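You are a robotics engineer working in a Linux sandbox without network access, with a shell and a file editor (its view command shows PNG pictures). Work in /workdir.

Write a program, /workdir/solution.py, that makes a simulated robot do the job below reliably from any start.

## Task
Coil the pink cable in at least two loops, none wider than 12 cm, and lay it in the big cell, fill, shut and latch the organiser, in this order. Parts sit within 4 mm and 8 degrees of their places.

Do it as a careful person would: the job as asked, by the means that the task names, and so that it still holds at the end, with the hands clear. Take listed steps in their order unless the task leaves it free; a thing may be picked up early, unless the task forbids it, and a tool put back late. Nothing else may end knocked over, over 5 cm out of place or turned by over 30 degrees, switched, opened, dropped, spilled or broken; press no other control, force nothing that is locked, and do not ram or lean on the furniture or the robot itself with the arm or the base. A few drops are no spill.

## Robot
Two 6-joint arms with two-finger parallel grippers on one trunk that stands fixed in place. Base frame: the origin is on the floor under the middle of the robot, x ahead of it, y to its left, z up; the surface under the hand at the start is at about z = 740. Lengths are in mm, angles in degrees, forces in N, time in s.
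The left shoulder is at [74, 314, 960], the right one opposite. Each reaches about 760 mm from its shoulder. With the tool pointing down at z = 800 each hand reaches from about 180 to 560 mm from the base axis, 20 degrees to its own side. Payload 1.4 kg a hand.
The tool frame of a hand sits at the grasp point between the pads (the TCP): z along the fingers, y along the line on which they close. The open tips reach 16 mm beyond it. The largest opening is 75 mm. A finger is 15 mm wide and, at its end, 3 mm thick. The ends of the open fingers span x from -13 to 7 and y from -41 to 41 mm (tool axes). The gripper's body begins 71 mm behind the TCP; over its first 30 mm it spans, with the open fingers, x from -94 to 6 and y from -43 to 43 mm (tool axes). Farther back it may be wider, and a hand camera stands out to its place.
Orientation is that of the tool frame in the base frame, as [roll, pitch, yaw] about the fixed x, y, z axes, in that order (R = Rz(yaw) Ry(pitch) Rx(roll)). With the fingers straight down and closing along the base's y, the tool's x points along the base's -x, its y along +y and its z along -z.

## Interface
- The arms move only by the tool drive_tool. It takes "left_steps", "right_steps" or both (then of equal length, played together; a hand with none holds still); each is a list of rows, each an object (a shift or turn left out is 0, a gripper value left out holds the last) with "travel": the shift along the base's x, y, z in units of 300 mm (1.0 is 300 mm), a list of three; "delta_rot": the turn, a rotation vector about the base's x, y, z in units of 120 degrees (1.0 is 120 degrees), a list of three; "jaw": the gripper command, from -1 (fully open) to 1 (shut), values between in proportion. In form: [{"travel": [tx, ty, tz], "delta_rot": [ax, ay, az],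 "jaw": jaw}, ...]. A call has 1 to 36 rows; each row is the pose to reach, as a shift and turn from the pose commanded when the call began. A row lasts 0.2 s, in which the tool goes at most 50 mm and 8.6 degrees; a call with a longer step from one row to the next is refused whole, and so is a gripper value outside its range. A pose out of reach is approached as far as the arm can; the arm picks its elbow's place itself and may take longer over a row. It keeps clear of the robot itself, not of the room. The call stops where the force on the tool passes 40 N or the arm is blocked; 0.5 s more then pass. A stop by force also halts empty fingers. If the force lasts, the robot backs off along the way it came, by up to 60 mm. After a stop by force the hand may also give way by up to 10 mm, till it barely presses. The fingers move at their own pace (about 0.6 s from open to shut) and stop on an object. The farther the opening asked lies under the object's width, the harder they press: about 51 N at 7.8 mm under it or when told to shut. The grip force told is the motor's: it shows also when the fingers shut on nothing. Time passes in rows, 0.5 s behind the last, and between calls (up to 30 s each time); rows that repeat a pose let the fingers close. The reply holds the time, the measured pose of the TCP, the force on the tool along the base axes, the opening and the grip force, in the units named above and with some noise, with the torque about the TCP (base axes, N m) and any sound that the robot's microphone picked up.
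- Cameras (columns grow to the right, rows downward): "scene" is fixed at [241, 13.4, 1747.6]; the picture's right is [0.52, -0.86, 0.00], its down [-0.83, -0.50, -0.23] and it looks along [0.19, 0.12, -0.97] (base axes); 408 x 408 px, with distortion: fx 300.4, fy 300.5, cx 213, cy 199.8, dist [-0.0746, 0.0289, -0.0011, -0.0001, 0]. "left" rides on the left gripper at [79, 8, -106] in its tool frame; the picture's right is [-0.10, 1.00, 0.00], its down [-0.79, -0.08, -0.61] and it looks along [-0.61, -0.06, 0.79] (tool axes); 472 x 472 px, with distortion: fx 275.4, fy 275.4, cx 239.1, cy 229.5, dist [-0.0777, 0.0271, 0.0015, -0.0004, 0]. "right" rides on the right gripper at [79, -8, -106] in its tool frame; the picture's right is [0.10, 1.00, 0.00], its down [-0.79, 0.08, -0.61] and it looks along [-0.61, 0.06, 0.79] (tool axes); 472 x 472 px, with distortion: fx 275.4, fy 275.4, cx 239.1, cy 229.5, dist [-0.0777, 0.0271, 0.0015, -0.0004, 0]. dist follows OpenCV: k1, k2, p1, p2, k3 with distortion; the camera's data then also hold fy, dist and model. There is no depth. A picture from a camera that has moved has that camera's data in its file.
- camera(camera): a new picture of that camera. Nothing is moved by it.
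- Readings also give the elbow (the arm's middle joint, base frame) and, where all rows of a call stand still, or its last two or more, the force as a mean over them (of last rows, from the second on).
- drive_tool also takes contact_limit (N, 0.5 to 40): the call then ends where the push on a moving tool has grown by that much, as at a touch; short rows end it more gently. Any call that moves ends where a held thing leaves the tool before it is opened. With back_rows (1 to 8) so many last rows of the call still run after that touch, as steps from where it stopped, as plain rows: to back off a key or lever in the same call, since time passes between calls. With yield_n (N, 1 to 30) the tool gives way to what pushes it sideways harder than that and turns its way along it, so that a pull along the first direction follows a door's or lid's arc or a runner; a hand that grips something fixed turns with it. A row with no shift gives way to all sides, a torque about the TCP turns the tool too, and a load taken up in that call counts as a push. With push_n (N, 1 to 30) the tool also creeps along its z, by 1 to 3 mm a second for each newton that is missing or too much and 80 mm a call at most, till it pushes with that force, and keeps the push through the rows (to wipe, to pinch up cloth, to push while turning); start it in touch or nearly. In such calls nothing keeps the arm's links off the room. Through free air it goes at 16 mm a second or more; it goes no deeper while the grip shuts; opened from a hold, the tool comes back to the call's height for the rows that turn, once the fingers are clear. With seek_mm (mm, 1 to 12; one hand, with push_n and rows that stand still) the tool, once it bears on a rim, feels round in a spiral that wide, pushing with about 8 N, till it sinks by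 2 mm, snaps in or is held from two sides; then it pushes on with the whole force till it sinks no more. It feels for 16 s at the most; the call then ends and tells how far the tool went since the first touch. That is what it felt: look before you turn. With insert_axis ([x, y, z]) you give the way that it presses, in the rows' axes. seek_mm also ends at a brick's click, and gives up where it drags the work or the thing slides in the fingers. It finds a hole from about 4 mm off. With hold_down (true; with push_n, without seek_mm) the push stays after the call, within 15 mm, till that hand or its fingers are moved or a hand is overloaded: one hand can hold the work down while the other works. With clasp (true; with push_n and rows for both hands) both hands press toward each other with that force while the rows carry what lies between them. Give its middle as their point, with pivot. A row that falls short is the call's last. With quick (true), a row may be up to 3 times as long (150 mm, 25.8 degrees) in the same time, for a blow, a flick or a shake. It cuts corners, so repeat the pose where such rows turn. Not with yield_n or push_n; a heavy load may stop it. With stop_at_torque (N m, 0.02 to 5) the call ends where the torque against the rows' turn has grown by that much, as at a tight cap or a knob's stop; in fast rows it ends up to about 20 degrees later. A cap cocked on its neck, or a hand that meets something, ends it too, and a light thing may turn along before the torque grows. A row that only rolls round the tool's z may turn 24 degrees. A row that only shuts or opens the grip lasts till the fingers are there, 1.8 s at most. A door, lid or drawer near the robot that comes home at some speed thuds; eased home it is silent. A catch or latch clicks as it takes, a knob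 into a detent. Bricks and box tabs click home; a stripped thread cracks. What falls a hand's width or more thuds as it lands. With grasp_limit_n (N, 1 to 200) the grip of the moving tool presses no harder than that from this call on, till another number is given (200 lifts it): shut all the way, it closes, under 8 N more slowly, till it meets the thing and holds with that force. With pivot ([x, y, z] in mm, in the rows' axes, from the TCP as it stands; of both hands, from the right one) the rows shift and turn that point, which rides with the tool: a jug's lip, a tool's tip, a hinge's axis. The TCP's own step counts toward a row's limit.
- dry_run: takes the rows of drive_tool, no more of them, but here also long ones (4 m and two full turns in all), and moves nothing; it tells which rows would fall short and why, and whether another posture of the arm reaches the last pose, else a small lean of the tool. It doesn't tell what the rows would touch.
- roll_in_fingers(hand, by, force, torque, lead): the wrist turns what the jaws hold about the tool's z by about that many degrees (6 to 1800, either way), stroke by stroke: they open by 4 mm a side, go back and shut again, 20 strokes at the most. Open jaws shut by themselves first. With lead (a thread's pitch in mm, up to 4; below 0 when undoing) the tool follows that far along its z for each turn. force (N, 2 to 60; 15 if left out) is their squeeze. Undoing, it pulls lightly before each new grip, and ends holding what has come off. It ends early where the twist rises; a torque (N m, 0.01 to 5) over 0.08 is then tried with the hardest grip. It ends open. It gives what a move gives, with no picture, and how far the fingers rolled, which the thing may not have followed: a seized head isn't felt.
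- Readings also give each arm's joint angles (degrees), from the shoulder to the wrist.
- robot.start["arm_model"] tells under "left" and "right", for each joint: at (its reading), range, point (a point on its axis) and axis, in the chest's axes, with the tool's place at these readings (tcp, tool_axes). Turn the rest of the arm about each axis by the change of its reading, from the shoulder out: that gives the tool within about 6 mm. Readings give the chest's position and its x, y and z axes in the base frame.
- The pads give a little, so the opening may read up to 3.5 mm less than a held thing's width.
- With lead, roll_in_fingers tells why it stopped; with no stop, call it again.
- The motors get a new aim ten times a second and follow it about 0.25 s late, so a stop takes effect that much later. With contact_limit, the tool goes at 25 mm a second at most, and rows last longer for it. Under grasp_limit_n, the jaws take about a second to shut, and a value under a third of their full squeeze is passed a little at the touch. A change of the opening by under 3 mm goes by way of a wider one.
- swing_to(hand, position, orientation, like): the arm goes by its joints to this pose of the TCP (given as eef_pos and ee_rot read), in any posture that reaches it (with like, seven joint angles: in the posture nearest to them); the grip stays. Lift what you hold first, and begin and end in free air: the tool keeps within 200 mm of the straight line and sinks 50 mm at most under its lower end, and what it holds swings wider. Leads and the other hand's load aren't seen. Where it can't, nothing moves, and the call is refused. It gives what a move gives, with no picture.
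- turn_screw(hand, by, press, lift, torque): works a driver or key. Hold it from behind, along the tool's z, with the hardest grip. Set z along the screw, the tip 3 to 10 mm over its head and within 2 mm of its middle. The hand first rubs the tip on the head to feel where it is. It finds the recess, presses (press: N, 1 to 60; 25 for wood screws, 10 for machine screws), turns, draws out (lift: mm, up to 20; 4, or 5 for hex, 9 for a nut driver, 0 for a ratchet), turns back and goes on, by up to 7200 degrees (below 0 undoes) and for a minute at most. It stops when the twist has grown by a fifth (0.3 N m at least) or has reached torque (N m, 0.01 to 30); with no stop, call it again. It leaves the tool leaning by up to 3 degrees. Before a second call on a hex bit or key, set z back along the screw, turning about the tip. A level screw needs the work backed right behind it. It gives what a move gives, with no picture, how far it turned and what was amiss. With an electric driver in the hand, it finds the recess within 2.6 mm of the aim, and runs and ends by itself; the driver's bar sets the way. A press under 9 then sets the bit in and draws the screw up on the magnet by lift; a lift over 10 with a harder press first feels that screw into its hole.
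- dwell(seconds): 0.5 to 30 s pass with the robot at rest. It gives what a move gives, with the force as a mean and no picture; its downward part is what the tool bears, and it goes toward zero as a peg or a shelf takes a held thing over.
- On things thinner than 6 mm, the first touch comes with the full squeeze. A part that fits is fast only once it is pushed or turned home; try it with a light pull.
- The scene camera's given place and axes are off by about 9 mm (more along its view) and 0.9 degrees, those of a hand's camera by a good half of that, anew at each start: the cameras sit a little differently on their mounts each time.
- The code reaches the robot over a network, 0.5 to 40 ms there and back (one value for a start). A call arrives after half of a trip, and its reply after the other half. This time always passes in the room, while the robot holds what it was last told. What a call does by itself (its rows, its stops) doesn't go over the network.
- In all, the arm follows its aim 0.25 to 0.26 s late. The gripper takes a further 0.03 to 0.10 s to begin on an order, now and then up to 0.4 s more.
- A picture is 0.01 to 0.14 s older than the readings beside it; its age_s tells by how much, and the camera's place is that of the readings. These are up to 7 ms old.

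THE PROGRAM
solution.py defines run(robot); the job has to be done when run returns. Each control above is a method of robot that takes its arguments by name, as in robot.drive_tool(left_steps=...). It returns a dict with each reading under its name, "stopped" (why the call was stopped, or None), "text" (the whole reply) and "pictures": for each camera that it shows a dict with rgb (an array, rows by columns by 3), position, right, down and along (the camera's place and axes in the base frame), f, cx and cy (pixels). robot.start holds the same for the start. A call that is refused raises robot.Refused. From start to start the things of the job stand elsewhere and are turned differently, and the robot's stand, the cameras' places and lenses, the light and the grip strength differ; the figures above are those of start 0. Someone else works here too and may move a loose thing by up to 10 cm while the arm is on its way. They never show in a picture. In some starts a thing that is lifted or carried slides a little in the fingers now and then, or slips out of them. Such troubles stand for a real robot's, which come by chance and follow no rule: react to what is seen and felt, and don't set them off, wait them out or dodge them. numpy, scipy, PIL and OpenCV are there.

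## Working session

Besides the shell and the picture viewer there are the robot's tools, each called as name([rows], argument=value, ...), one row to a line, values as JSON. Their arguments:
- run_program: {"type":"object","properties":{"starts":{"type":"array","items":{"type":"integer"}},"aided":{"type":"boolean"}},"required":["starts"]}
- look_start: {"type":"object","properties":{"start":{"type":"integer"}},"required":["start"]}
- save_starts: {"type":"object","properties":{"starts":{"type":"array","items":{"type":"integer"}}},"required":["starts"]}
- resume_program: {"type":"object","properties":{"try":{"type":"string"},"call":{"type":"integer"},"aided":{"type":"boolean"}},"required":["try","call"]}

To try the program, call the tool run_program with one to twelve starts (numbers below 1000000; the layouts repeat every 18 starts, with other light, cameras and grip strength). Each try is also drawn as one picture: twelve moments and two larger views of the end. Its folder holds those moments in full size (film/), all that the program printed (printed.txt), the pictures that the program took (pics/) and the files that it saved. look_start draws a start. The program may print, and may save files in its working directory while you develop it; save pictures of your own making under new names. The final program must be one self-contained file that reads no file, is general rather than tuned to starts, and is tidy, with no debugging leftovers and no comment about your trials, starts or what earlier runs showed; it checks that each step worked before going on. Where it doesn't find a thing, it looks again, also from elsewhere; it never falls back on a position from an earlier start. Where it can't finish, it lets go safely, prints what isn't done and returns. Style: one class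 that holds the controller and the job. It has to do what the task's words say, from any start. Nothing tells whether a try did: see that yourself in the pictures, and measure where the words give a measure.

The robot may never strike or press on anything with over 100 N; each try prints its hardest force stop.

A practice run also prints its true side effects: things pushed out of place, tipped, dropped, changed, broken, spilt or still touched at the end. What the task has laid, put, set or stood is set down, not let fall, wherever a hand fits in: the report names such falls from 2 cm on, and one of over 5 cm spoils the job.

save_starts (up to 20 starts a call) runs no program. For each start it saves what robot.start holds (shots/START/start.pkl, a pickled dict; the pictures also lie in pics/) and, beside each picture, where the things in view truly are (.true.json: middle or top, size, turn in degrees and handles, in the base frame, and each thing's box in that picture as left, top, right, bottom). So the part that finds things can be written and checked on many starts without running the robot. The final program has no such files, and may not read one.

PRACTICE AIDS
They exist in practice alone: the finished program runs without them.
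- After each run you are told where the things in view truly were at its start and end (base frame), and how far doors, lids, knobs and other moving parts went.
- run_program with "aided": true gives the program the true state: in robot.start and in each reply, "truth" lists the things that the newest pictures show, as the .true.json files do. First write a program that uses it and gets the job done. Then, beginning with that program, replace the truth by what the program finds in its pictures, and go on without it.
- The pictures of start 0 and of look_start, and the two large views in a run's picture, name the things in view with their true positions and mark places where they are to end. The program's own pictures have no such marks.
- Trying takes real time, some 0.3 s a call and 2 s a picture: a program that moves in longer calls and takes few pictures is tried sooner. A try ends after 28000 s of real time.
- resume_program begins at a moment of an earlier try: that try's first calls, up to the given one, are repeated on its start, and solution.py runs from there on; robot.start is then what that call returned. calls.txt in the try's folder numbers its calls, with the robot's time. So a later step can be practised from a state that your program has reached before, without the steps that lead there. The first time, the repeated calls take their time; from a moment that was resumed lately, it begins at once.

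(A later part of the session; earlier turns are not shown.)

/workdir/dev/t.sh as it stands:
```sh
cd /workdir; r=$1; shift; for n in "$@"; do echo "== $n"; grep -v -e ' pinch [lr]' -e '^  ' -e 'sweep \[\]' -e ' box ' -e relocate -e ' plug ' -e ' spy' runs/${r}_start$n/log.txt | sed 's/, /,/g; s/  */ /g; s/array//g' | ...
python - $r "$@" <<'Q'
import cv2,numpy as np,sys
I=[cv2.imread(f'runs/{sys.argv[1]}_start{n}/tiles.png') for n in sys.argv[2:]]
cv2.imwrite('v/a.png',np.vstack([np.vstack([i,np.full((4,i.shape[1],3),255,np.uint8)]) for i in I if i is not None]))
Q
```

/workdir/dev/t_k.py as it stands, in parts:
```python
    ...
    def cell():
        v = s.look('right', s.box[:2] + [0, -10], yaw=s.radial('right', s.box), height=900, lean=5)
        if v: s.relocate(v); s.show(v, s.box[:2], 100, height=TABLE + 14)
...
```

```bash
cd /workdir && sed -n 1270,1654p dev/job.py; cat dev/hook.py
```

```text
        pixels = self.project(view, self.placed(BUNDLE[part], pose), camera)
        seen = ndi.map_coordinates(view['bright'], pixels.T[::-1], order=1)
        return np.corrcoef(np.exp(seen), BUNDLE_SHADE[part])[0, 1] if seen.min() > 0 else 0.0

    def fit_bundle(self, view, pose, steps=(3, 3, 8, 0), part=slice(None)):
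        """Score and pose of the best match of the white cable near a pose."""
        camera, pose = self.camera(view), np.array(pose, float)
        best = self.bundle_match(view, pose, camera, part)
        for scale in (1, 1, 1, 0.5, 0.5, 0.5, 0.25, 0.25, 0.12, 0.12, 0.06):
            for step, sign in product(np.diag(steps)[np.nonzero(steps)], (scale, -scale)):
                score = self.bundle_match(view, pose + sign * step, camera, part)
                if score > best:
                    best, pose = score, pose + sign * step
        return best, pose

    def spot_bundle(self, view, centre, half):
        """Score and pose of the loose white cable in a view, searched this far round a place."""
        centre = np.asarray(centre, float)[:2]
        top = self.overhead(view, np.exp(view['bright']), centre, half + 30, 755.0, cell=2.0)
        places = centre + 2.0 * np.stack(np.mgrid[:len(top) - 30, :len(top) - 30], -1) - 2 * (half // 2)
        back, left = self.local(places)
        weight = np.where(self.off_box(places) > 0, 1, 0.8) * (ndi.minimum_filter(top, 25)[15:-15, 15:-15] > 0)
        weight[np.hypot(back + SMALL_CELL[1], left - SMALL_CELL[0]) < 25] = 0       # the cable that is packed already
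        pattern = np.full((65, 65), 0.3, np.float32)
        pattern[tuple(np.int32(BUNDLE[:, 1::-1] + 32).clip(0, 64).T)] = BUNDLE_SHADE
        best = (0.0, np.r_[centre, 0, 0])
        for yaw in range(0, 360, 12):
            turned = ndi.rotate(ndi.gaussian_filter(pattern, 1.0), yaw, reshape=False, order=1, cval=0.3)[2:-2:2, 2:-2:2]
            score = cv2.matchTemplate(top, turned, cv2.TM_CCOEFF_NORMED) * weight
            if score.max() > best[0]:
                best = score.max(), np.r_[places.reshape(-1, 2)[score.argmax()], yaw, 0]
        score, pose = self.fit_bundle(view, best[1])
        return score - 0.1 * (self.off_box(pose) == 0 and self.local(pose)[0] > HINGE), pose

    def find_bundle(self, last):
        """Pose of the loose white cable from a close view, looking first where it was last; or None."""
        places = [self.box[:2] + place for place in ([50, 270], [160, 230], [0, 350], [150, 360], [0, 150], [100, 0])]
        for place in last + places:
            view = self.look('left', place[:2], yaw=0.6 * self.radial('left', place), lean=5, height=930)
            score, pose = self.spot_bundle(view, place, 230) if view else (0, None)
            for aside in (0, 40) if score > 0.4 else ():
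                radial = self.radial('left', pose)
                view = self.look('left', pose[:2] + 20 * heading(radial), yaw=radial + aside, height=845)
                score, found = self.spot_bundle(view, pose, 110) if view else (0, None)
                self.note('bundle', round(score, 2), found)
                if score > 0.5:
                    return found
        return None

    def bundle_grip(self, pose, flip, lean, roll=0.0):
        """Pose of the left hand on the wide plug of the white cable."""
        rot, point = facing(pose[2] - 90 + flip, lean, roll), self.placed(WHITE_PLUG, pose)
        return self.resting('left', point, rot, 14, point[2]), rot

    def can_grip(self, pose, *stance):
        pos, rot = self.bundle_grip(pose, *stance)
        return all(self.reachable('left', pos + [0, 0, up], rot) for up in (-5, 60))

    def bundle_place(self):
        return np.r_[self.placed(SMALL_CELL)[:2], self.box[2], 2.0]

    def bundle_plan(self, pose):
        """A stance to pick the white cable up in, and where it goes: into its cell, or first to a handier place."""
        stances = [(flip, lean) for lean in (8, 0, 18, -10, 28) for flip in (0, 180)]
        for stance in stances:
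            if self.can_grip(pose, *stance) and self.can_grip(self.bundle_place(), *stance):
                return (*stance, 0), self.bundle_place()
        spot = np.array([330.0, self.placed([215, 0, 0])[1]])
        for roll, stance, aside in product((0, 10, -10, 20, -20, 30, -30), stances, (0, 30, -30, 60, -60, 85, -85)):
            handy = np.r_[spot, self.radial('left', spot) + 90 + aside, 0]
            if self.can_grip(pose, *stance, roll) and self.can_grip(handy, *stance) and self.can_grip(handy, 0, 8):
                return (*stance, roll), handy
        raise self.Failed('the white cable is out of reach')

    def take_bundle(self, pose, stance):
        """Pinch the white cable by its wide plug, after a look from right above; gives the hand's height over it."""
        pos, rot = self.bundle_grip(pose, *stance)
        self.approach('left', pos, rot, jaw=75)
        self.move('left', pos + [0, 0, 40], rot, step=20, hold=1)
        view = self.picture('left')
        if self.off_box(pose) == 0:
            (back, left), swing = self.local(pose), pose[2] - self.box[2]
            score = self.relocate(view, 24, 6)
            seen = np.r_[self.placed([left, back, 0])[:2], self.box[2] + swing, 0]
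        else:
            score, seen = self.fit_bundle(view, pose)
        self.note('close', score, seen - pose)
        if score < 0.5:
            return None
        seen[3] = pose[3]
        pos, rot = self.bundle_grip(seen, *stance)
        width = self.pinch('left', self.placed(WHITE_PLUG, seen), rot, 24, WHITE_PLUG[2] + seen[3], firmly=False, gently=seen[3] > 0)
        self.note('white', np.round(stance), width, self.pose('left')[0] - pos)
        return self.pose('left')[0][2] - pos[2] if 11 < width < 17 else None

    def held_miss(self, stance, over):
        """Shift and turn that bring the held white cable over its cell, from the holes in its plug and the cell's rim."""
        view = self.picture('left')
        self.relocate(view, 24, 6)
        pos, rot = self.pose('left')
        pose = np.r_[0, 0, bearing(rot[:2, 1]) + stance[0], -over]
        pose += np.insert(pos - self.bundle_grip(np.r_[pose[:3], 0], *stance[:2])[0], 2, 0)
        holes = self.placed(HOLES, pose)
        top = self.overhead(view, view['bright'], holes, (7, 10), holes[2], pose[2], 0.5)
        across, along = np.mgrid[-8:9, -5:6] / 2
        pair = cv2.matchTemplate(top, np.float32(-np.exp(-((np.abs(across) - 2.7) ** 2 + along ** 2) / 2.5)), cv2.TM_CCOEFF_NORMED)
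        back, left = (np.array(np.unravel_index(pair.argmax(), pair.shape)) - (np.array(pair.shape) - 1) / 2) / 2
        self.note('holes', round(pair.max(), 2), left, back)
        if pair.max() > 0.42:
            pose[:2] = self.placed([left, back, 0], pose)[:2]
        miss = self.bundle_place() - pose
        return miss[:2], wrap(miss[2])

    def set_bundle(self, goal, stance, over):
        """Carry the white cable to a place and lower it there, into the organiser by sight; False if it is lost."""
        def shift(miss, swing, height):
            now, (sent, rot) = self.pose('left')[0], self.target['left']
            self.move('left', sent + [*miss, pos[2] + over + height - now[2]], turn('z', swing) @ rot, step=6, hold=1)
            return self.pose('left')[0] - [*(now[:2] + miss), pos[2] + over + height]

        self.rise('left', self.pose('left')[0][2] + 45)
        pos, rot = self.bundle_grip(goal, *stance[:2])
        self.move('left', pos + [0, 0, 48], rot, step=25, angle=6)
        if self.opening('left') < 11:
            return False
        self.move('left', pos + [0, 0, 40], step=15, hold=1)
        if self.off_box(goal) > 0:
            shift([0, 0], 0, -3)
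            return self.opening('left') > 11
        for aside in (0, 3, -3):
            miss, swing = self.held_miss(stance, over)
            rest = shift(miss + aside * heading(self.box[2]), swing, 33)
            rest = shift(-rest[:2], 0, 26)
            rest = shift(-rest[:2], 0, 8)
            self.note('down', aside, miss, round(swing, 1), rest)
            if rest[2] < 12 or aside < 0 or self.opening('left') < 11:
                break
            self.move('left', self.target['left'][0] + [0, 0, 38], step=15, hold=1)
        for height in (2, -2) if rest[2] < 12 else ():
            miss, swing = self.held_miss(stance, over)
            self.note('centre', miss, round(swing, 1), shift(np.clip(miss, -4, 4), np.clip(swing, -4, 4), height))
        return self.opening('left') > 11

    def packed_bundle(self):
        """Pose of the white cable in its cell, with whether it sits right; None if it is not there."""
        view = self.view_box('left', SMALL_CELL, 855)
        lift = [0, 0, 0, 2 + self.lift]
        score, pose = self.fit_bundle(view, self.spot_bundle(view, self.bundle_place(), 30)[1] + lift, (1, 1, 3, 0))
        clear, rear = self.fit_bundle(view, np.r_[self.placed(SMALL_CELL * [1, -1, 1])[:2], self.box[2], 0] + lift, (1, 1, 3, 0))
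        pose[3] = 2.0
        miss = self.bundle_place() - pose
        self.note('packed', round(score, 2), round(clear, 2), np.array(self.local(pose)), round(wrap(miss[2]), 1), round(miss[3], 1), np.array(self.local(rear))); self.show(view, self.placed(SMALL_CELL)[:2], 60, height=760)
        if score < 0.45:
            return None, False
        return pose, score > 0.85 * clear and np.linalg.norm(miss[:2]) < 3.2 and abs(wrap(miss[2]) - 1.5) < 5

    def fill(self):
        """Set the loose white cable in the empty small cell, the same way round as the other one."""
        self.park('right')
        pose, last = None, []
        for attempt in range(7):
            pose = self.find_bundle(last) if pose is None else pose
            if pose is None:
                continue
            stance, goal = self.bundle_plan(pose)
            over = self.take_bundle(pose, stance)
            carried = over is not None and self.set_bundle(goal, stance, over)
            self.grip('left', 23, hold=1)
            self.move('left', self.target['left'][0] + [0, 0, 70], step=20)
            last, boxed, pose = [goal if carried else self.tip('left')], self.off_box(goal if carried else pose) == 0, None
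            if boxed:
                pose, right = self.packed_bundle(); self.spy('packed')
                if right:
                    return
        raise self.Failed('the white cable does not sit in its cell')

    # ---------------------------------------------------------------- the lid and the latches

    def view_box(self, hand, point=(33, 0, 0), height=890):
        """Look at a point of the organiser and take the organiser's pose anew; gives the view."""
        for aside, more in ((0, 0), (30, 0), (-30, 40), (0, 80)):
            place = self.placed(point)[:2]
            view = self.look(hand, place, yaw=self.radial(hand, place) + SIDE[hand] * aside, height=height + more)
            if view and self.relocate(view):
                return view
        raise self.Failed('the organiser was not found again')

    def wall_grip(self, radius, lean, angle=LID_OPEN, box=None):
        """Pose of the left hand as it pinches the lid's left wall, with the lid at this angle."""
        box = self.box if box is None else box
        rot = facing(box[2], lean + LID_OPEN - angle)
        return self.placed([134.5, *lid_point(radius, 1, angle)], box) - rot @ PAD, rot

    def wall_stance(self, angles, boxes):
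        """Radius and lean with which the left hand can hold the lid at these angles and places, or None."""
        for lean, radius in product((5, 15, 25, -8), (90, 70, 105)):
            if all(self.reachable('left', *self.wall_grip(radius, lean, angle, box), 6) for angle, box in product(angles, boxes)):
                return radius, lean
        return None

    def take_lid(self, radius, lean):
        """Pinch the left wall of the open lid; False if the fingers do not find it."""
        pos, rot = self.wall_grip(radius, lean)
        self.approach('left', pos, rot, jaw=24)
        if 0.4 < self.pinch('left', pos + rot @ PAD, rot, 24, lid_point(radius, 6)[1], firmly=False, gently=True) < 4:
            return True
        self.note('no wall', self.opening('left'))
        self.let_go('left')
        return False

    def prop(self, hand, angles, depths, outside):
        """Poses in which the shut fingers, coming from their side, touch the lid's edge on its outside or inside."""
        sideways = np.r_[heading(self.box[2] + 90), 0]
        for roll, lean in sorted(product((50, 40, 60), (0, 12, -12, 24, -24, 36, -36)), key=lambda pair: abs(pair[0] - 50) + abs(pair[1])):
            rot, poses = facing(self.box[2], lean, -SIDE[hand] * roll), []
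            for angle, depth in zip(angles, depths):
                normal = np.r_[heading(self.box[2]) * np.sin(np.radians(angle)), np.cos(np.radians(angle))] * (1 if outside else -1)
                edge = self.placed([33.3 + SIDE[hand] * 100, *lid_point(100, 8 * outside, angle)])
                section = np.array([[x, y, 0] for x in (7, -9 - depth) for y in (-5, 5)]) @ rot.T
                section -= np.outer(section @ sideways, rot[:, 2]) / (rot[:, 2] @ sideways)
                poses.append((edge + (depth - TIP) * rot[:, 2] - (section @ normal).min() * normal, rot))
            if all(self.reachable(hand, *pose) for pose in poses):
                return poses
        return None

    def lid_plan(self):
        """How the left hand raises the lid, the right one pushes it over and the left one lowers it."""
        return (self.wall_stance((LID_OPEN, 160, 132), [self.box]), self.prop('right', (148, 134, 118, 103, 88, 76, 66), [30] * 7, True),
                self.prop('left', (62, 48, 35, 24, 15), (30, 30, 26, 18, 10), False))

    def latch_pose(self, hand, back, height):
        """Pose with the near fingertip at a point before a latch, and the far one over the lid."""
        rot = turn(np.r_[heading(self.box[2] + 90), 0], -14.5) @ facing(self.box[2] - 90 * SIDE[hand])
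        return self.placed([LATCHES[hand], back, height]) - TIP * rot[:, 2] + SIDE[hand] * 36 * rot[:, 1], rot

    def handy(self, box):
        """Whether the hands could fill, shut and latch the organiser if it stood there."""
        now, self.box = self.box, box
        good = (all(self.reachable(hand, *self.latch_pose(hand, -80, height)) for hand, height in product(HANDS, (750, 790)))
                and self.can_grip(self.bundle_place() - [8, 0, 0, 0], 0, 8) and None not in self.lid_plan())
        self.box = now
        return good

    def make_room(self):
        """Slide the organiser by its lid, if the hands cannot work on it where it stands, and no farther than they need."""
        for attempt in range(3):
            self.park('left')
            middle = self.placed([33, 0, 0])[:2]
            for shift, swing in sorted(product(range(-40, 81, 8), range(-30, 31, 5)), key=lambda pair: np.hypot(pair[0], 1.8 * pair[1])):
                goal = np.r_[middle + [shift, 0] - 33 * heading(self.box[2] + swing + 90), self.box[2] + swing]
                if abs(goal[2]) <= abs(self.box[2]) + 5 and self.handy(goal):
                    break
            else:
                raise self.Failed('the organiser stands out of reach')
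            self.note('room', shift, swing)
            if shift == swing == 0:
                return
            goal += (goal - self.box) * 0.1
            stance = self.wall_stance([LID_OPEN], [self.box, goal])
            if stance and self.take_lid(*stance):
                self.drive('left', *[self.wall_grip(*stance, 185, box) for box in np.linspace(self.box, goal, 3)], step=10, angle=3)
                self.move('left', *self.wall_grip(*stance, box=goal), hold=1)
                self.let_go('left')
                self.box = goal
            self.view_box('left')
        self.park('left')

    def lid_angle(self, view):
        """The angle at which the lid's lines fit a view best."""
        def support(angle):
            found = self.edges(view, self.box, lid_lines(angle)[[1, 4, 5, 6, 7]], 2.5)
            return np.sum(np.abs(self.edge_terms(view, self.box, found)[0]) < 1.2)
        angles = [0, 3, 6, 10, 15, 22, *range(72, 110, 3), 182, 185, LID_OPEN]
        self.note('lid', [(angle, support(angle)) for angle in sorted(angles, key=support)[-3:]])
        return max(angles, key=support)

    def swing_lid(self, upright):
        """Raise the lid with the left hand, push it over with the right one, and ease it down with the left."""
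        self.park('left')
        stance, push, catch = self.lid_plan()
        if stance is None or push is None:
            raise self.Failed('the lid is out of reach')
        if not upright:
            if not self.take_lid(*stance):
                return
            self.spy('taken')
            self.drive('left', *[self.wall_grip(*stance, angle) for angle in np.linspace(180, 132, 6)], step=15, angle=5)
            self.spy('raised')
            self.view_box('right', (-25, -15, 0), 900)
            push = self.lid_plan()[1] or push
            self.move('right', self.target['right'][0] + [0, -100, 20])
        right = np.r_[heading(self.box[2] - 90), 0]
        self.move('right', push[0][0] + 80 * right + [0, 0, 60], push[0][1], jaw=0)
        self.drive('right', (push[0][0] + 50 * right, push[0][1]), *push[:2], step=15)
        if not upright:
            self.grip('left', 24, hold=1); self.spy('handed')
            pos, rot = self.target['left']
            self.move('left', pos - 25 * rot[:, 2], step=10)
            self.move('left', pos - 50 * rot[:, 2] - 70 * right + [0, 0, 30], jaw=0)
        catch = self.lid_plan()[2] or catch
        if catch:
            self.move('left', catch[0][0] - 60 * right, catch[0][1], jaw=0)
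            self.move('left', *catch[0], step=20)
        self.drive('right', *push[2:], step=12); self.spy('pushed')
        self.move('right', push[-1][0] + 70 * right + [0, 0, 50])
        if catch:
            self.drive('left', *catch[1:], step=12); self.spy('low')
            self.move('left', catch[-1][0] - 35 * right + [0, 0, 2], step=8); self.spy('out')
        self.park('right')

    def shut(self):
        """Shut the lid."""
        for attempt in range(4):
            self.rise('left', 900)
            view = self.view_box('left', height=930); self.views.append(view)
            angle = self.lid_angle(view)
            if angle < 30:
                return
            if angle > 150:
                self.make_room()
            self.swing_lid(angle < 150)
        raise self.Failed('the lid is not shut')

    def latch(self, hand):
        """Fold a latch down with the near finger, press the lid with the far one, and squeeze till it clicks."""
        self.park(OTHER[hand])
        for press in (9, 13, 16):
            self.views.append(self.view_box(hand))
            self.move(hand, *self.latch_pose(hand, -73, 830), jaw=72)
            self.move(hand, *self.latch_pose(hand, -73, 787), step=15)
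            lag = np.clip(self.pose(hand)[0] - self.target[hand][0], -8, 8)
            self.move(hand, self.latch_pose(hand, -72, 760)[0] - lag, step=5, hold=1)
            clicks = self.clicks; self.spy('down')
            self.move(hand, self.latch_pose(hand, -72, 758 - press)[0] - lag, step=5)
            self.note('pressed', self.pose(hand)[0] - self.latch_pose(hand, -72, 758)[0])
            for width, force in ((67, 7), (63, 7), (59, 200), (52, 200)):
                self.grip(hand, width, hold=3, grasp_limit_n=force)
                if self.clicks > clicks:
                    break
            self.spy((width, force))
            self.move(hand, self.target[hand][0] + [0, 0, press + 4], step=5, grasp_limit_n=200)
            self.move(hand, self.target[hand][0] + [0, 0, 60], step=20, jaw=75)
            if self.clicks > clicks:
                return
        raise self.Failed(f'the {hand} latch did not click')

    def plot(self, top, cells):
        im = cv2.cvtColor(np.uint8(np.clip(np.nan_to_num(top, nan=.3), 0, 1) * 255), cv2.COLOR_GRAY2BGR)
        for k, c in enumerate(cells[::4]): cv2.circle(im, (int(c[1]), int(c[0])), 9 if k == 26 else 2, (0, 0, 255), -1)
        for a, b in LINES[[0, 1, 2, 3, 4, 10, 11, 12, 13]]: cv2.line(im, *(tuple(np.int32(self.placed(p)[:2] - MAP_CENTRE + MAP_HALF)[::-1].tolist()) for p in (a, b)), (0, 160, 0), 2)
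        c = int(np.clip(self.box[1] - 120 - MAP_CENTRE[1] + MAP_HALF[1], 310, 610)); im = np.vstack([im, np.zeros((59, im.shape[1], 3), np.uint8)])[:, c - 310:c + 310]
        self.tile(im[::-1, ::-1].copy())

    def snap(self, tag='', half=260):
        shot = self.robot.camera(camera='scene')['pictures']['scene']
        view = dict(focal=np.array([shot['f'], shot['fy']]), middle=np.array([shot['cx'], shot['cy']]), dist=np.array(shot['dist'], float))
        cam = np.array(shot['position'], float), np.array([shot['right'], shot['down'], shot['along']], float).T
        g = np.linspace(half, -half, 240); P = np.dstack([*np.meshgrid(self.box[0] + g, self.box[1] - 90 + g, indexing='ij'), np.full((240, 240), 750)])
        px = self.project(view, P, cam).astype(np.float32); im = cv2.remap(np.asarray(shot['rgb'], np.float32), px[..., 0], px[..., 1], cv2.INTER_CUBIC)
        im = np.uint8(np.clip(im[..., ::-1] * 110 / im.mean(), 0, 255)).copy(); cv2.putText(im, tag, (3, 14), 0, .5, (0, 255, 255), 1); self.tile(im)

    def spy(self, tag):
        truth = self.robot.camera(camera='scene').get('truth') or []
        box = [t for t in truth if t['name'] == 'guest cable organiser']; rel = []
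        for t in truth if box else ():
            if 'white' in t['name']:
                d = np.array(t['centre']) - box[0]['centre']; rel.append(np.array([d[:2] @ heading(box[0]['yaw'] + 90), d[:2] @ heading(box[0]['yaw'] + 180) + 33.4, t['centre'][2] - 752, wrap(t['yaw'] - box[0]['yaw'])]))
        self.note('spy', tag, *[t.get('now') if 'now' in t else np.r_[t['centre'], t['yaw']] for t in sorted(truth, key=lambda t: t['name']) if 'organiser' in t['name'] and abs(t.get('now', 0) - 88) > .3], *sorted(rel, key=lambda r: r[0]))

    def raw(self, hand, box=(90, 390)):
        v = self.picture(hand); a, b = box; im = cv2.resize(np.uint8(np.clip(v['rgb'][a - 40:b - 40, a:b, ::-1] * 1.4, 0, 255)), (240, 240), interpolation=cv2.INTER_AREA)
        self.tile(im)

    def tile(self, im):
        self.tiles = getattr(self, 'tiles', []) + [cv2.resize(im, (160, 160), interpolation=cv2.INTER_AREA)]
        tiles = self.tiles + [np.zeros_like(self.tiles[0])] * (-len(self.tiles) % 12)
        cv2.imwrite('tiles.png', np.vstack([np.hstack(tiles[k:k + 12]) for k in range(0, len(tiles), 12)]))

    def show(self, view, centre, half, strand=(), cell=None, yaw=0, width=0, height=TABLE + 3):
        im = np.uint8(np.clip(self.overhead(view, view['rgb'][..., ::-1].copy(), centre, half, height) * 1.3, 0, 255))
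        for p in strand[9::10]: cv2.circle(im, (int(p[1]), int(p[0])), 3, (255, 255, 0), -1)
        for sg in (-1, 1) if cell is not None else ():
            a, b = (cell + sg * (width + 3) / 2 * heading(yaw + 90) + k * heading(yaw) for k in (-6, 6))
            cv2.line(im, (int(a[1]), int(a[0])), (int(b[1]), int(b[0])), (0, 255, 0), 2)
        self.tile(im[::-1, ::-1].copy())


import pickle, traceback
def run(robot):
    np.set_printoptions(precision=1, suppress=True, linewidth=200, legacy='1.25')
    if 'RESUME' in globals():
        now = robot.start; robot.start = pickle.load(open(f'/workdir/runs/{RESUME}/cal.pkl', 'rb'))['start']; s = Job(robot)
        s.__dict__.update(pickle.load(open(f'/workdir/runs/{RESUME}/{globals().get("STATE", "state")}.pkl', 'rb'))); s.reply = {**s.reply, **now}
        [s.resume(h) for h in HANDS]
    else: s = Job(robot)
    try: test(s, robot)
    except Exception: s.note(traceback.format_exc()[-900:]); print('EXC')
```

```bash
cd /workdir && N=70 W=110 sh dev/t.sh 068 51 | head -72; echo; tail -32 runs/068_start53/log.txt | cut -c1-150
```

```text
== 51
413.8 strand right [303.5 -66.5] -41 0.67 [301.8 -70.1 760.5]
413.8 tuck (([303.5,-66.5]),-40.704733039403564,13) [301.8 -70.1 760.5] (-40.704733039403564,24,-40.7047330394
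424.7 swing 8.4 82
439.5 strand right [311.8 -12.7] 11 0.65 [311.8 -12.7 755.5]
439.5 tuck (([311.8,-12.7]),11.396685181599635,14) [311.8 -12.7 755.5] (11.39668518159965,0,11.39668518159965)
447.5 swing 0.0 0
460.3 strand right [254.9 -85. ] -143 0.44 [257.1 -87. 765.5]
460.3 tuck (([254.9,-85. ]),-143.17857437012748,7) [257.1 -87. 765.5] (36.82142562987251,0,36.82142562987251)
465.6 swing 1.4 0
480.0 strand right [336.3 5.6] 8 0.72 [336.7 7.5 765.5]
480.0 tuck (([336.3, 5.6]),8.472372499088483,7) [336.7 7.5 765.5] None
489.2 strand right [334.7 6.4] 7 0.69 [335.2 8.4 765.5]
489.2 tuck (([334.7, 6.4]),7.111820198194747,7) [335.2 8.4 765.5] None
498.6 strand right [334.8 6.9] 6 0.7 [335.1 7.9 765.5]
498.6 tuck (([334.8, 6.9]),6.149779634212668,7) [335.1 7.9 765.5] None
505.7 cable [352. 13.] -26 21 17 0
505.7 cable [265. -16.] -178 11 5 1
516.7 grip [108. -8.] -25 yaw -25 -24 0.0
526.6 cable [339. 10.] -29 20 14 0
530.6 cable [339. 10.] -29 20 14 0
539.6 cable [339. 9.] -29 19 14 0
543.8 cable [339. 9.] -29 19 14 0
552.9 cable [339. 9.] -29 19 3 0
557.2 cable [339. 9.] -29 19 3 0
559.1 left grip None
562.0 no stance [336. 5.2] -18.444312157283594
568.9 cable [338. 9.] -29 19 18 0
573.2 cable [338. 9.] -29 19 18 0
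582.3 cable [339. 9.] -30 19 126 0
586.5 cable [339. 9.] -30 19 126 0
595.6 cable [339. 9.] -30 20 13 0
599.8 cable [339. 9.] -30 20 13 0
608.7 cable [338. 9.] -28 19 7 0
612.9 cable [338. 9.] -28 19 7 0
614.7 left grip None
617.7 no stance [335.7 4.9] -18.328784135674823
624.6 cable [339. 9.] -29 19 19 0
628.8 cable [339. 9.] -29 19 19 0
628.8 AGAIN the middle of the pink cable could not be gripped
644.1 cable [339. 10.] -30 19 129 0
648.3 cable [339. 10.] -30 19 129 0
657.3 cable [339. 9.] -29 19 6 0
661.4 cable [339. 9.] -29 19 6 0
665.0 no stance [336.3 4.7] -19.460976347385113
671.9 cable [339. 9.] -29 19 7 0
676.2 cable [339. 9.] -29 19 7 0
677.9 left grip None
680.9 no stance [335.5 4.8] -18.403254834178174
687.8 cable [339. 9.] -29 19 3 0
692.0 cable [339. 9.] -29 19 3 0
694.0 left grip None
696.9 no stance [335.9 4.7] -17.839268754630144
703.8 cable [339. 10.] -30 19 14 0
708.0 cable [339. 10.] -30 19 14 0
716.9 cable [339. 9.] -30 20 8 0
721.1 cable [339. 9.] -30 20 8 0
722.9 left grip None
725.8 no stance [335.9 4.7] -18.585177315922817
732.7 cable [339. 9.] -29 19 6 0
736.9 cable [339. 9.] -29 19 6 0
738.7 left grip None
741.6 no stance [335.8 4.9] -18.378873289948782
748.5 cable [338. 9.] -29 19 17 0
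752.9 cable [338. 9.] -29 19 17 0
761.9 cable [338. 10.] -29 19 28 0
766.1 cable [338. 10.] -29 19 28 0
766.1 AGAIN the middle of the pink cable could not be gripped
767.9 Traceback (most recent call last):
<run_path>.Job.Failed: the pink cable does not lie coiled in the big cell


389.9 spy packed [298.  74. 753. -85.] 188.4 [-32.3 100.5   0.    0. ] [32.9 99.8  0.   0. ]
392.6 relocate 35 252 [ 1.2 -1.8 -0.3] -0.8
392.6 lid [(182, 56), (185, 70), (188.4, 150)]
395.3 room 0 0
401.8 pinch left [451. 188. 764.] lag [ 2.4 -2.   5.3] err [ 0.9 -0.7 -2.7] 8 [0.6, -0.6, 4.3] 0.0
405.4 spy taken [299.  71. 754. -85.] 188.5 [-33.2 101.6   0.    1. ] [32.9 99.8  0.   0. ]
408.4 spy raised [295.  72. 753. -85.] 134.1 [-33.3 100.6   0.    1. ] [ 33.  100.8   0.    0. ]
411.4 relocate 32 263 [-5.3 -1.   0.4] 0.2
419.0 spy handed [294.  72. 753. -85.] 134.0 [-32.2 101.5   0.    1. ] [ 33.  100.8   0.    0. ]
428.4 spy pushed [295.  73. 753. -85.] 63.3 [-32.3 100.5   0.    1. ] [32.9 99.8  0.   0. ]
431.0 spy low [297.  71. 753. -86.] 16.3 [-31.4 100.8   0.    0. ] [33.7 99.2  0.   0. ]
432.6 spy out [297.  71. 753. -86.] 1.6 [-31.4 100.8   0.    0. ] [33.7 99.2  0.   0. ]
438.8 relocate 34 237 [ 3.2 -1.8 -2.1] 0.7
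438.8 lid [(22, 41), (0, 81), (3, 81)]
440.1 relocate 33 195 [0.8 0.6 0.3] 0.8
445.1 spy down [297.  71. 753. -86.] 16.0 1.6 88.4 [-31.4 100.8   0.    0. ] [33.7 99.2  0.   0. ]
446.3 pressed [ 4.5 -0.8 -3. ]
456.8 spy (52, 200) [316.  72. 753. -87.] 12.4 1.2 88.4 [-30.5 101.1   0.    1. ] [ 31.6 100.8   0.    0. ]
461.1 relocate 34 250 [17.6  1.8 -0.1] 0.5
466.2 spy down [315.  72. 753. -87.] 16.0 1.5 88.4 [-31.5 101.1   0.    1. ] [ 31.6 100.8   0.    1. ]
467.4 pressed [ 7.1 -1.5 -3.9]
478.5 spy (52, 200) [338.  73. 754. -87.] 11.5 1.5 88.4 [-26.5 101.9   1.   -1. ] [ 36.6 100.6   0.   -1. ]
488.1 relocate 29 241 [19.9  3.  -0.1] 0.4
493.4 spy down [336.  74. 753. -86.] 16.0 1.6 16.0 [-27.2 102.5   0.   -1. ] [ 35.8 101.1   0.   -1. ]
494.5 pressed [ 2.6  1.  -0.1]
500.4 spy (52, 200) [352.  76. 753. -86.] 16.0 1.2 12.4 [-28.2 102.5   0.    0. ] [ 33.8 101.2   0.    0. ]
504.6 relocate 32 244 [18.5  0.3  0.4] 0.9
509.9 spy down [353.  76. 753. -86.] 16.0 1.5 15.9 [-29.2 102.6   0.    0. ] [ 33.8 101.2   0.    0. ]
511.0 pressed [ 4.   2.  -0.9]
516.9 spy (52, 200) [373.  80. 753. -84.] 16.0 1.3 12.3 [-31. 102.   0.  -1.] [ 32.2 100.4   0.    0. ]
526.2 relocate 34 233 [20.   3.6  1.8] -0.1
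528.8 DONE
```

View /workdir/v/a.png

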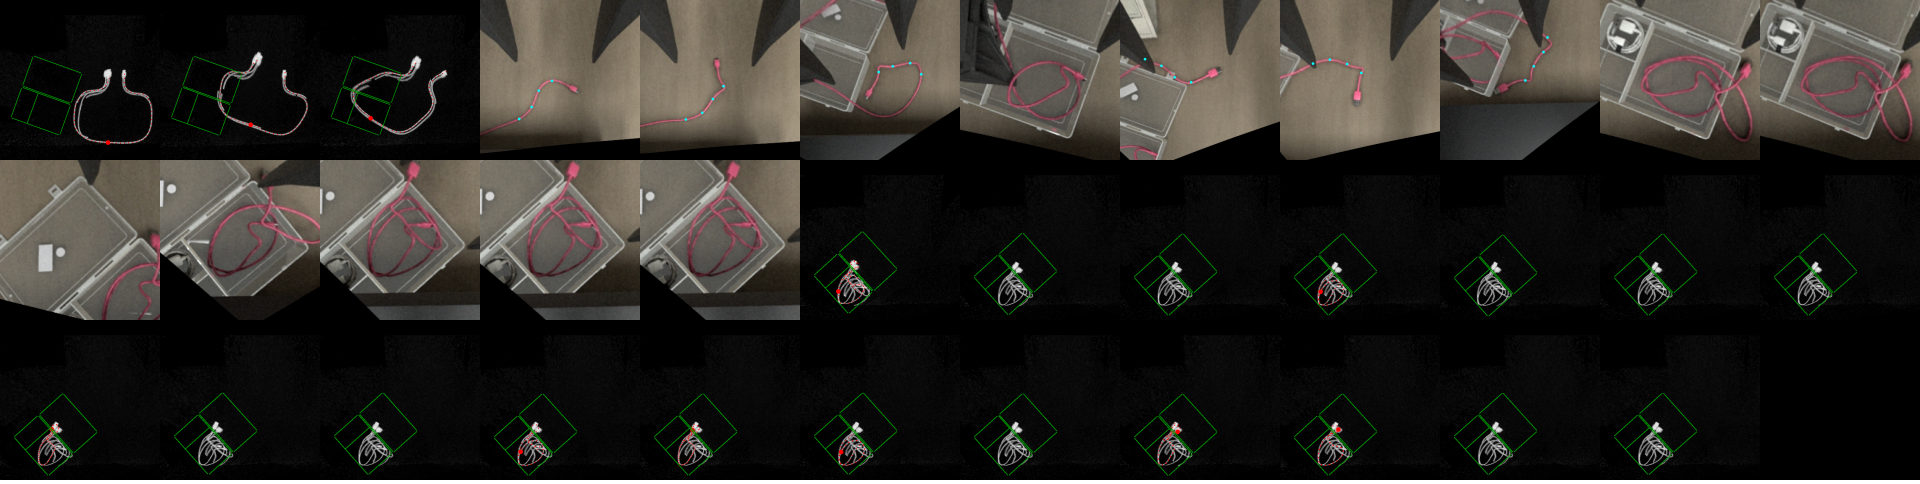

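```bash
cd /workdir && python - <<'Q'
import cv2,numpy as np,glob
ims=[]
for r,n in [(68,14),(68,16),(68,18),(68,6),(68,53),(67,12),(67,4),(67,19)]:
    i=cv2.imread(f'runs/0{r}_start{n}/cell.png')
    if i is None: continue
    im=cv2.resize(np.uint8(np.clip(i*(105/i.mean()),0,255)),(425,425),interpolation=cv2.INTER_CUBIC)
    cv2.putText(im,str(n),(4,18),0,.6,(0,255,255),2); cv2.circle(im,(212,212),150,(0,255,0),1); ims.append(im)
ims+=[ims[0]*0]*(-len(ims)%4)
cv2.imwrite('v/a.png',np.vstack([np.hstack(ims[k:k+4]) for k in range(0,len(ims),4)]))
Q
```

```text
[ WARN:0@0.031] global loadsave.cpp:275 findDecoder imread_('runs/067_start12/cell.png'): can't open/read file: check file path/integrity
[ WARN:0@0.031] global loadsave.cpp:275 findDecoder imread_('runs/067_start4/cell.png'): can't open/read file: check file path/integrity
[ WARN:0@0.031] global loadsave.cpp:275 findDecoder imread_('runs/067_start19/cell.png'): can't open/read file: check file path/integrity
```

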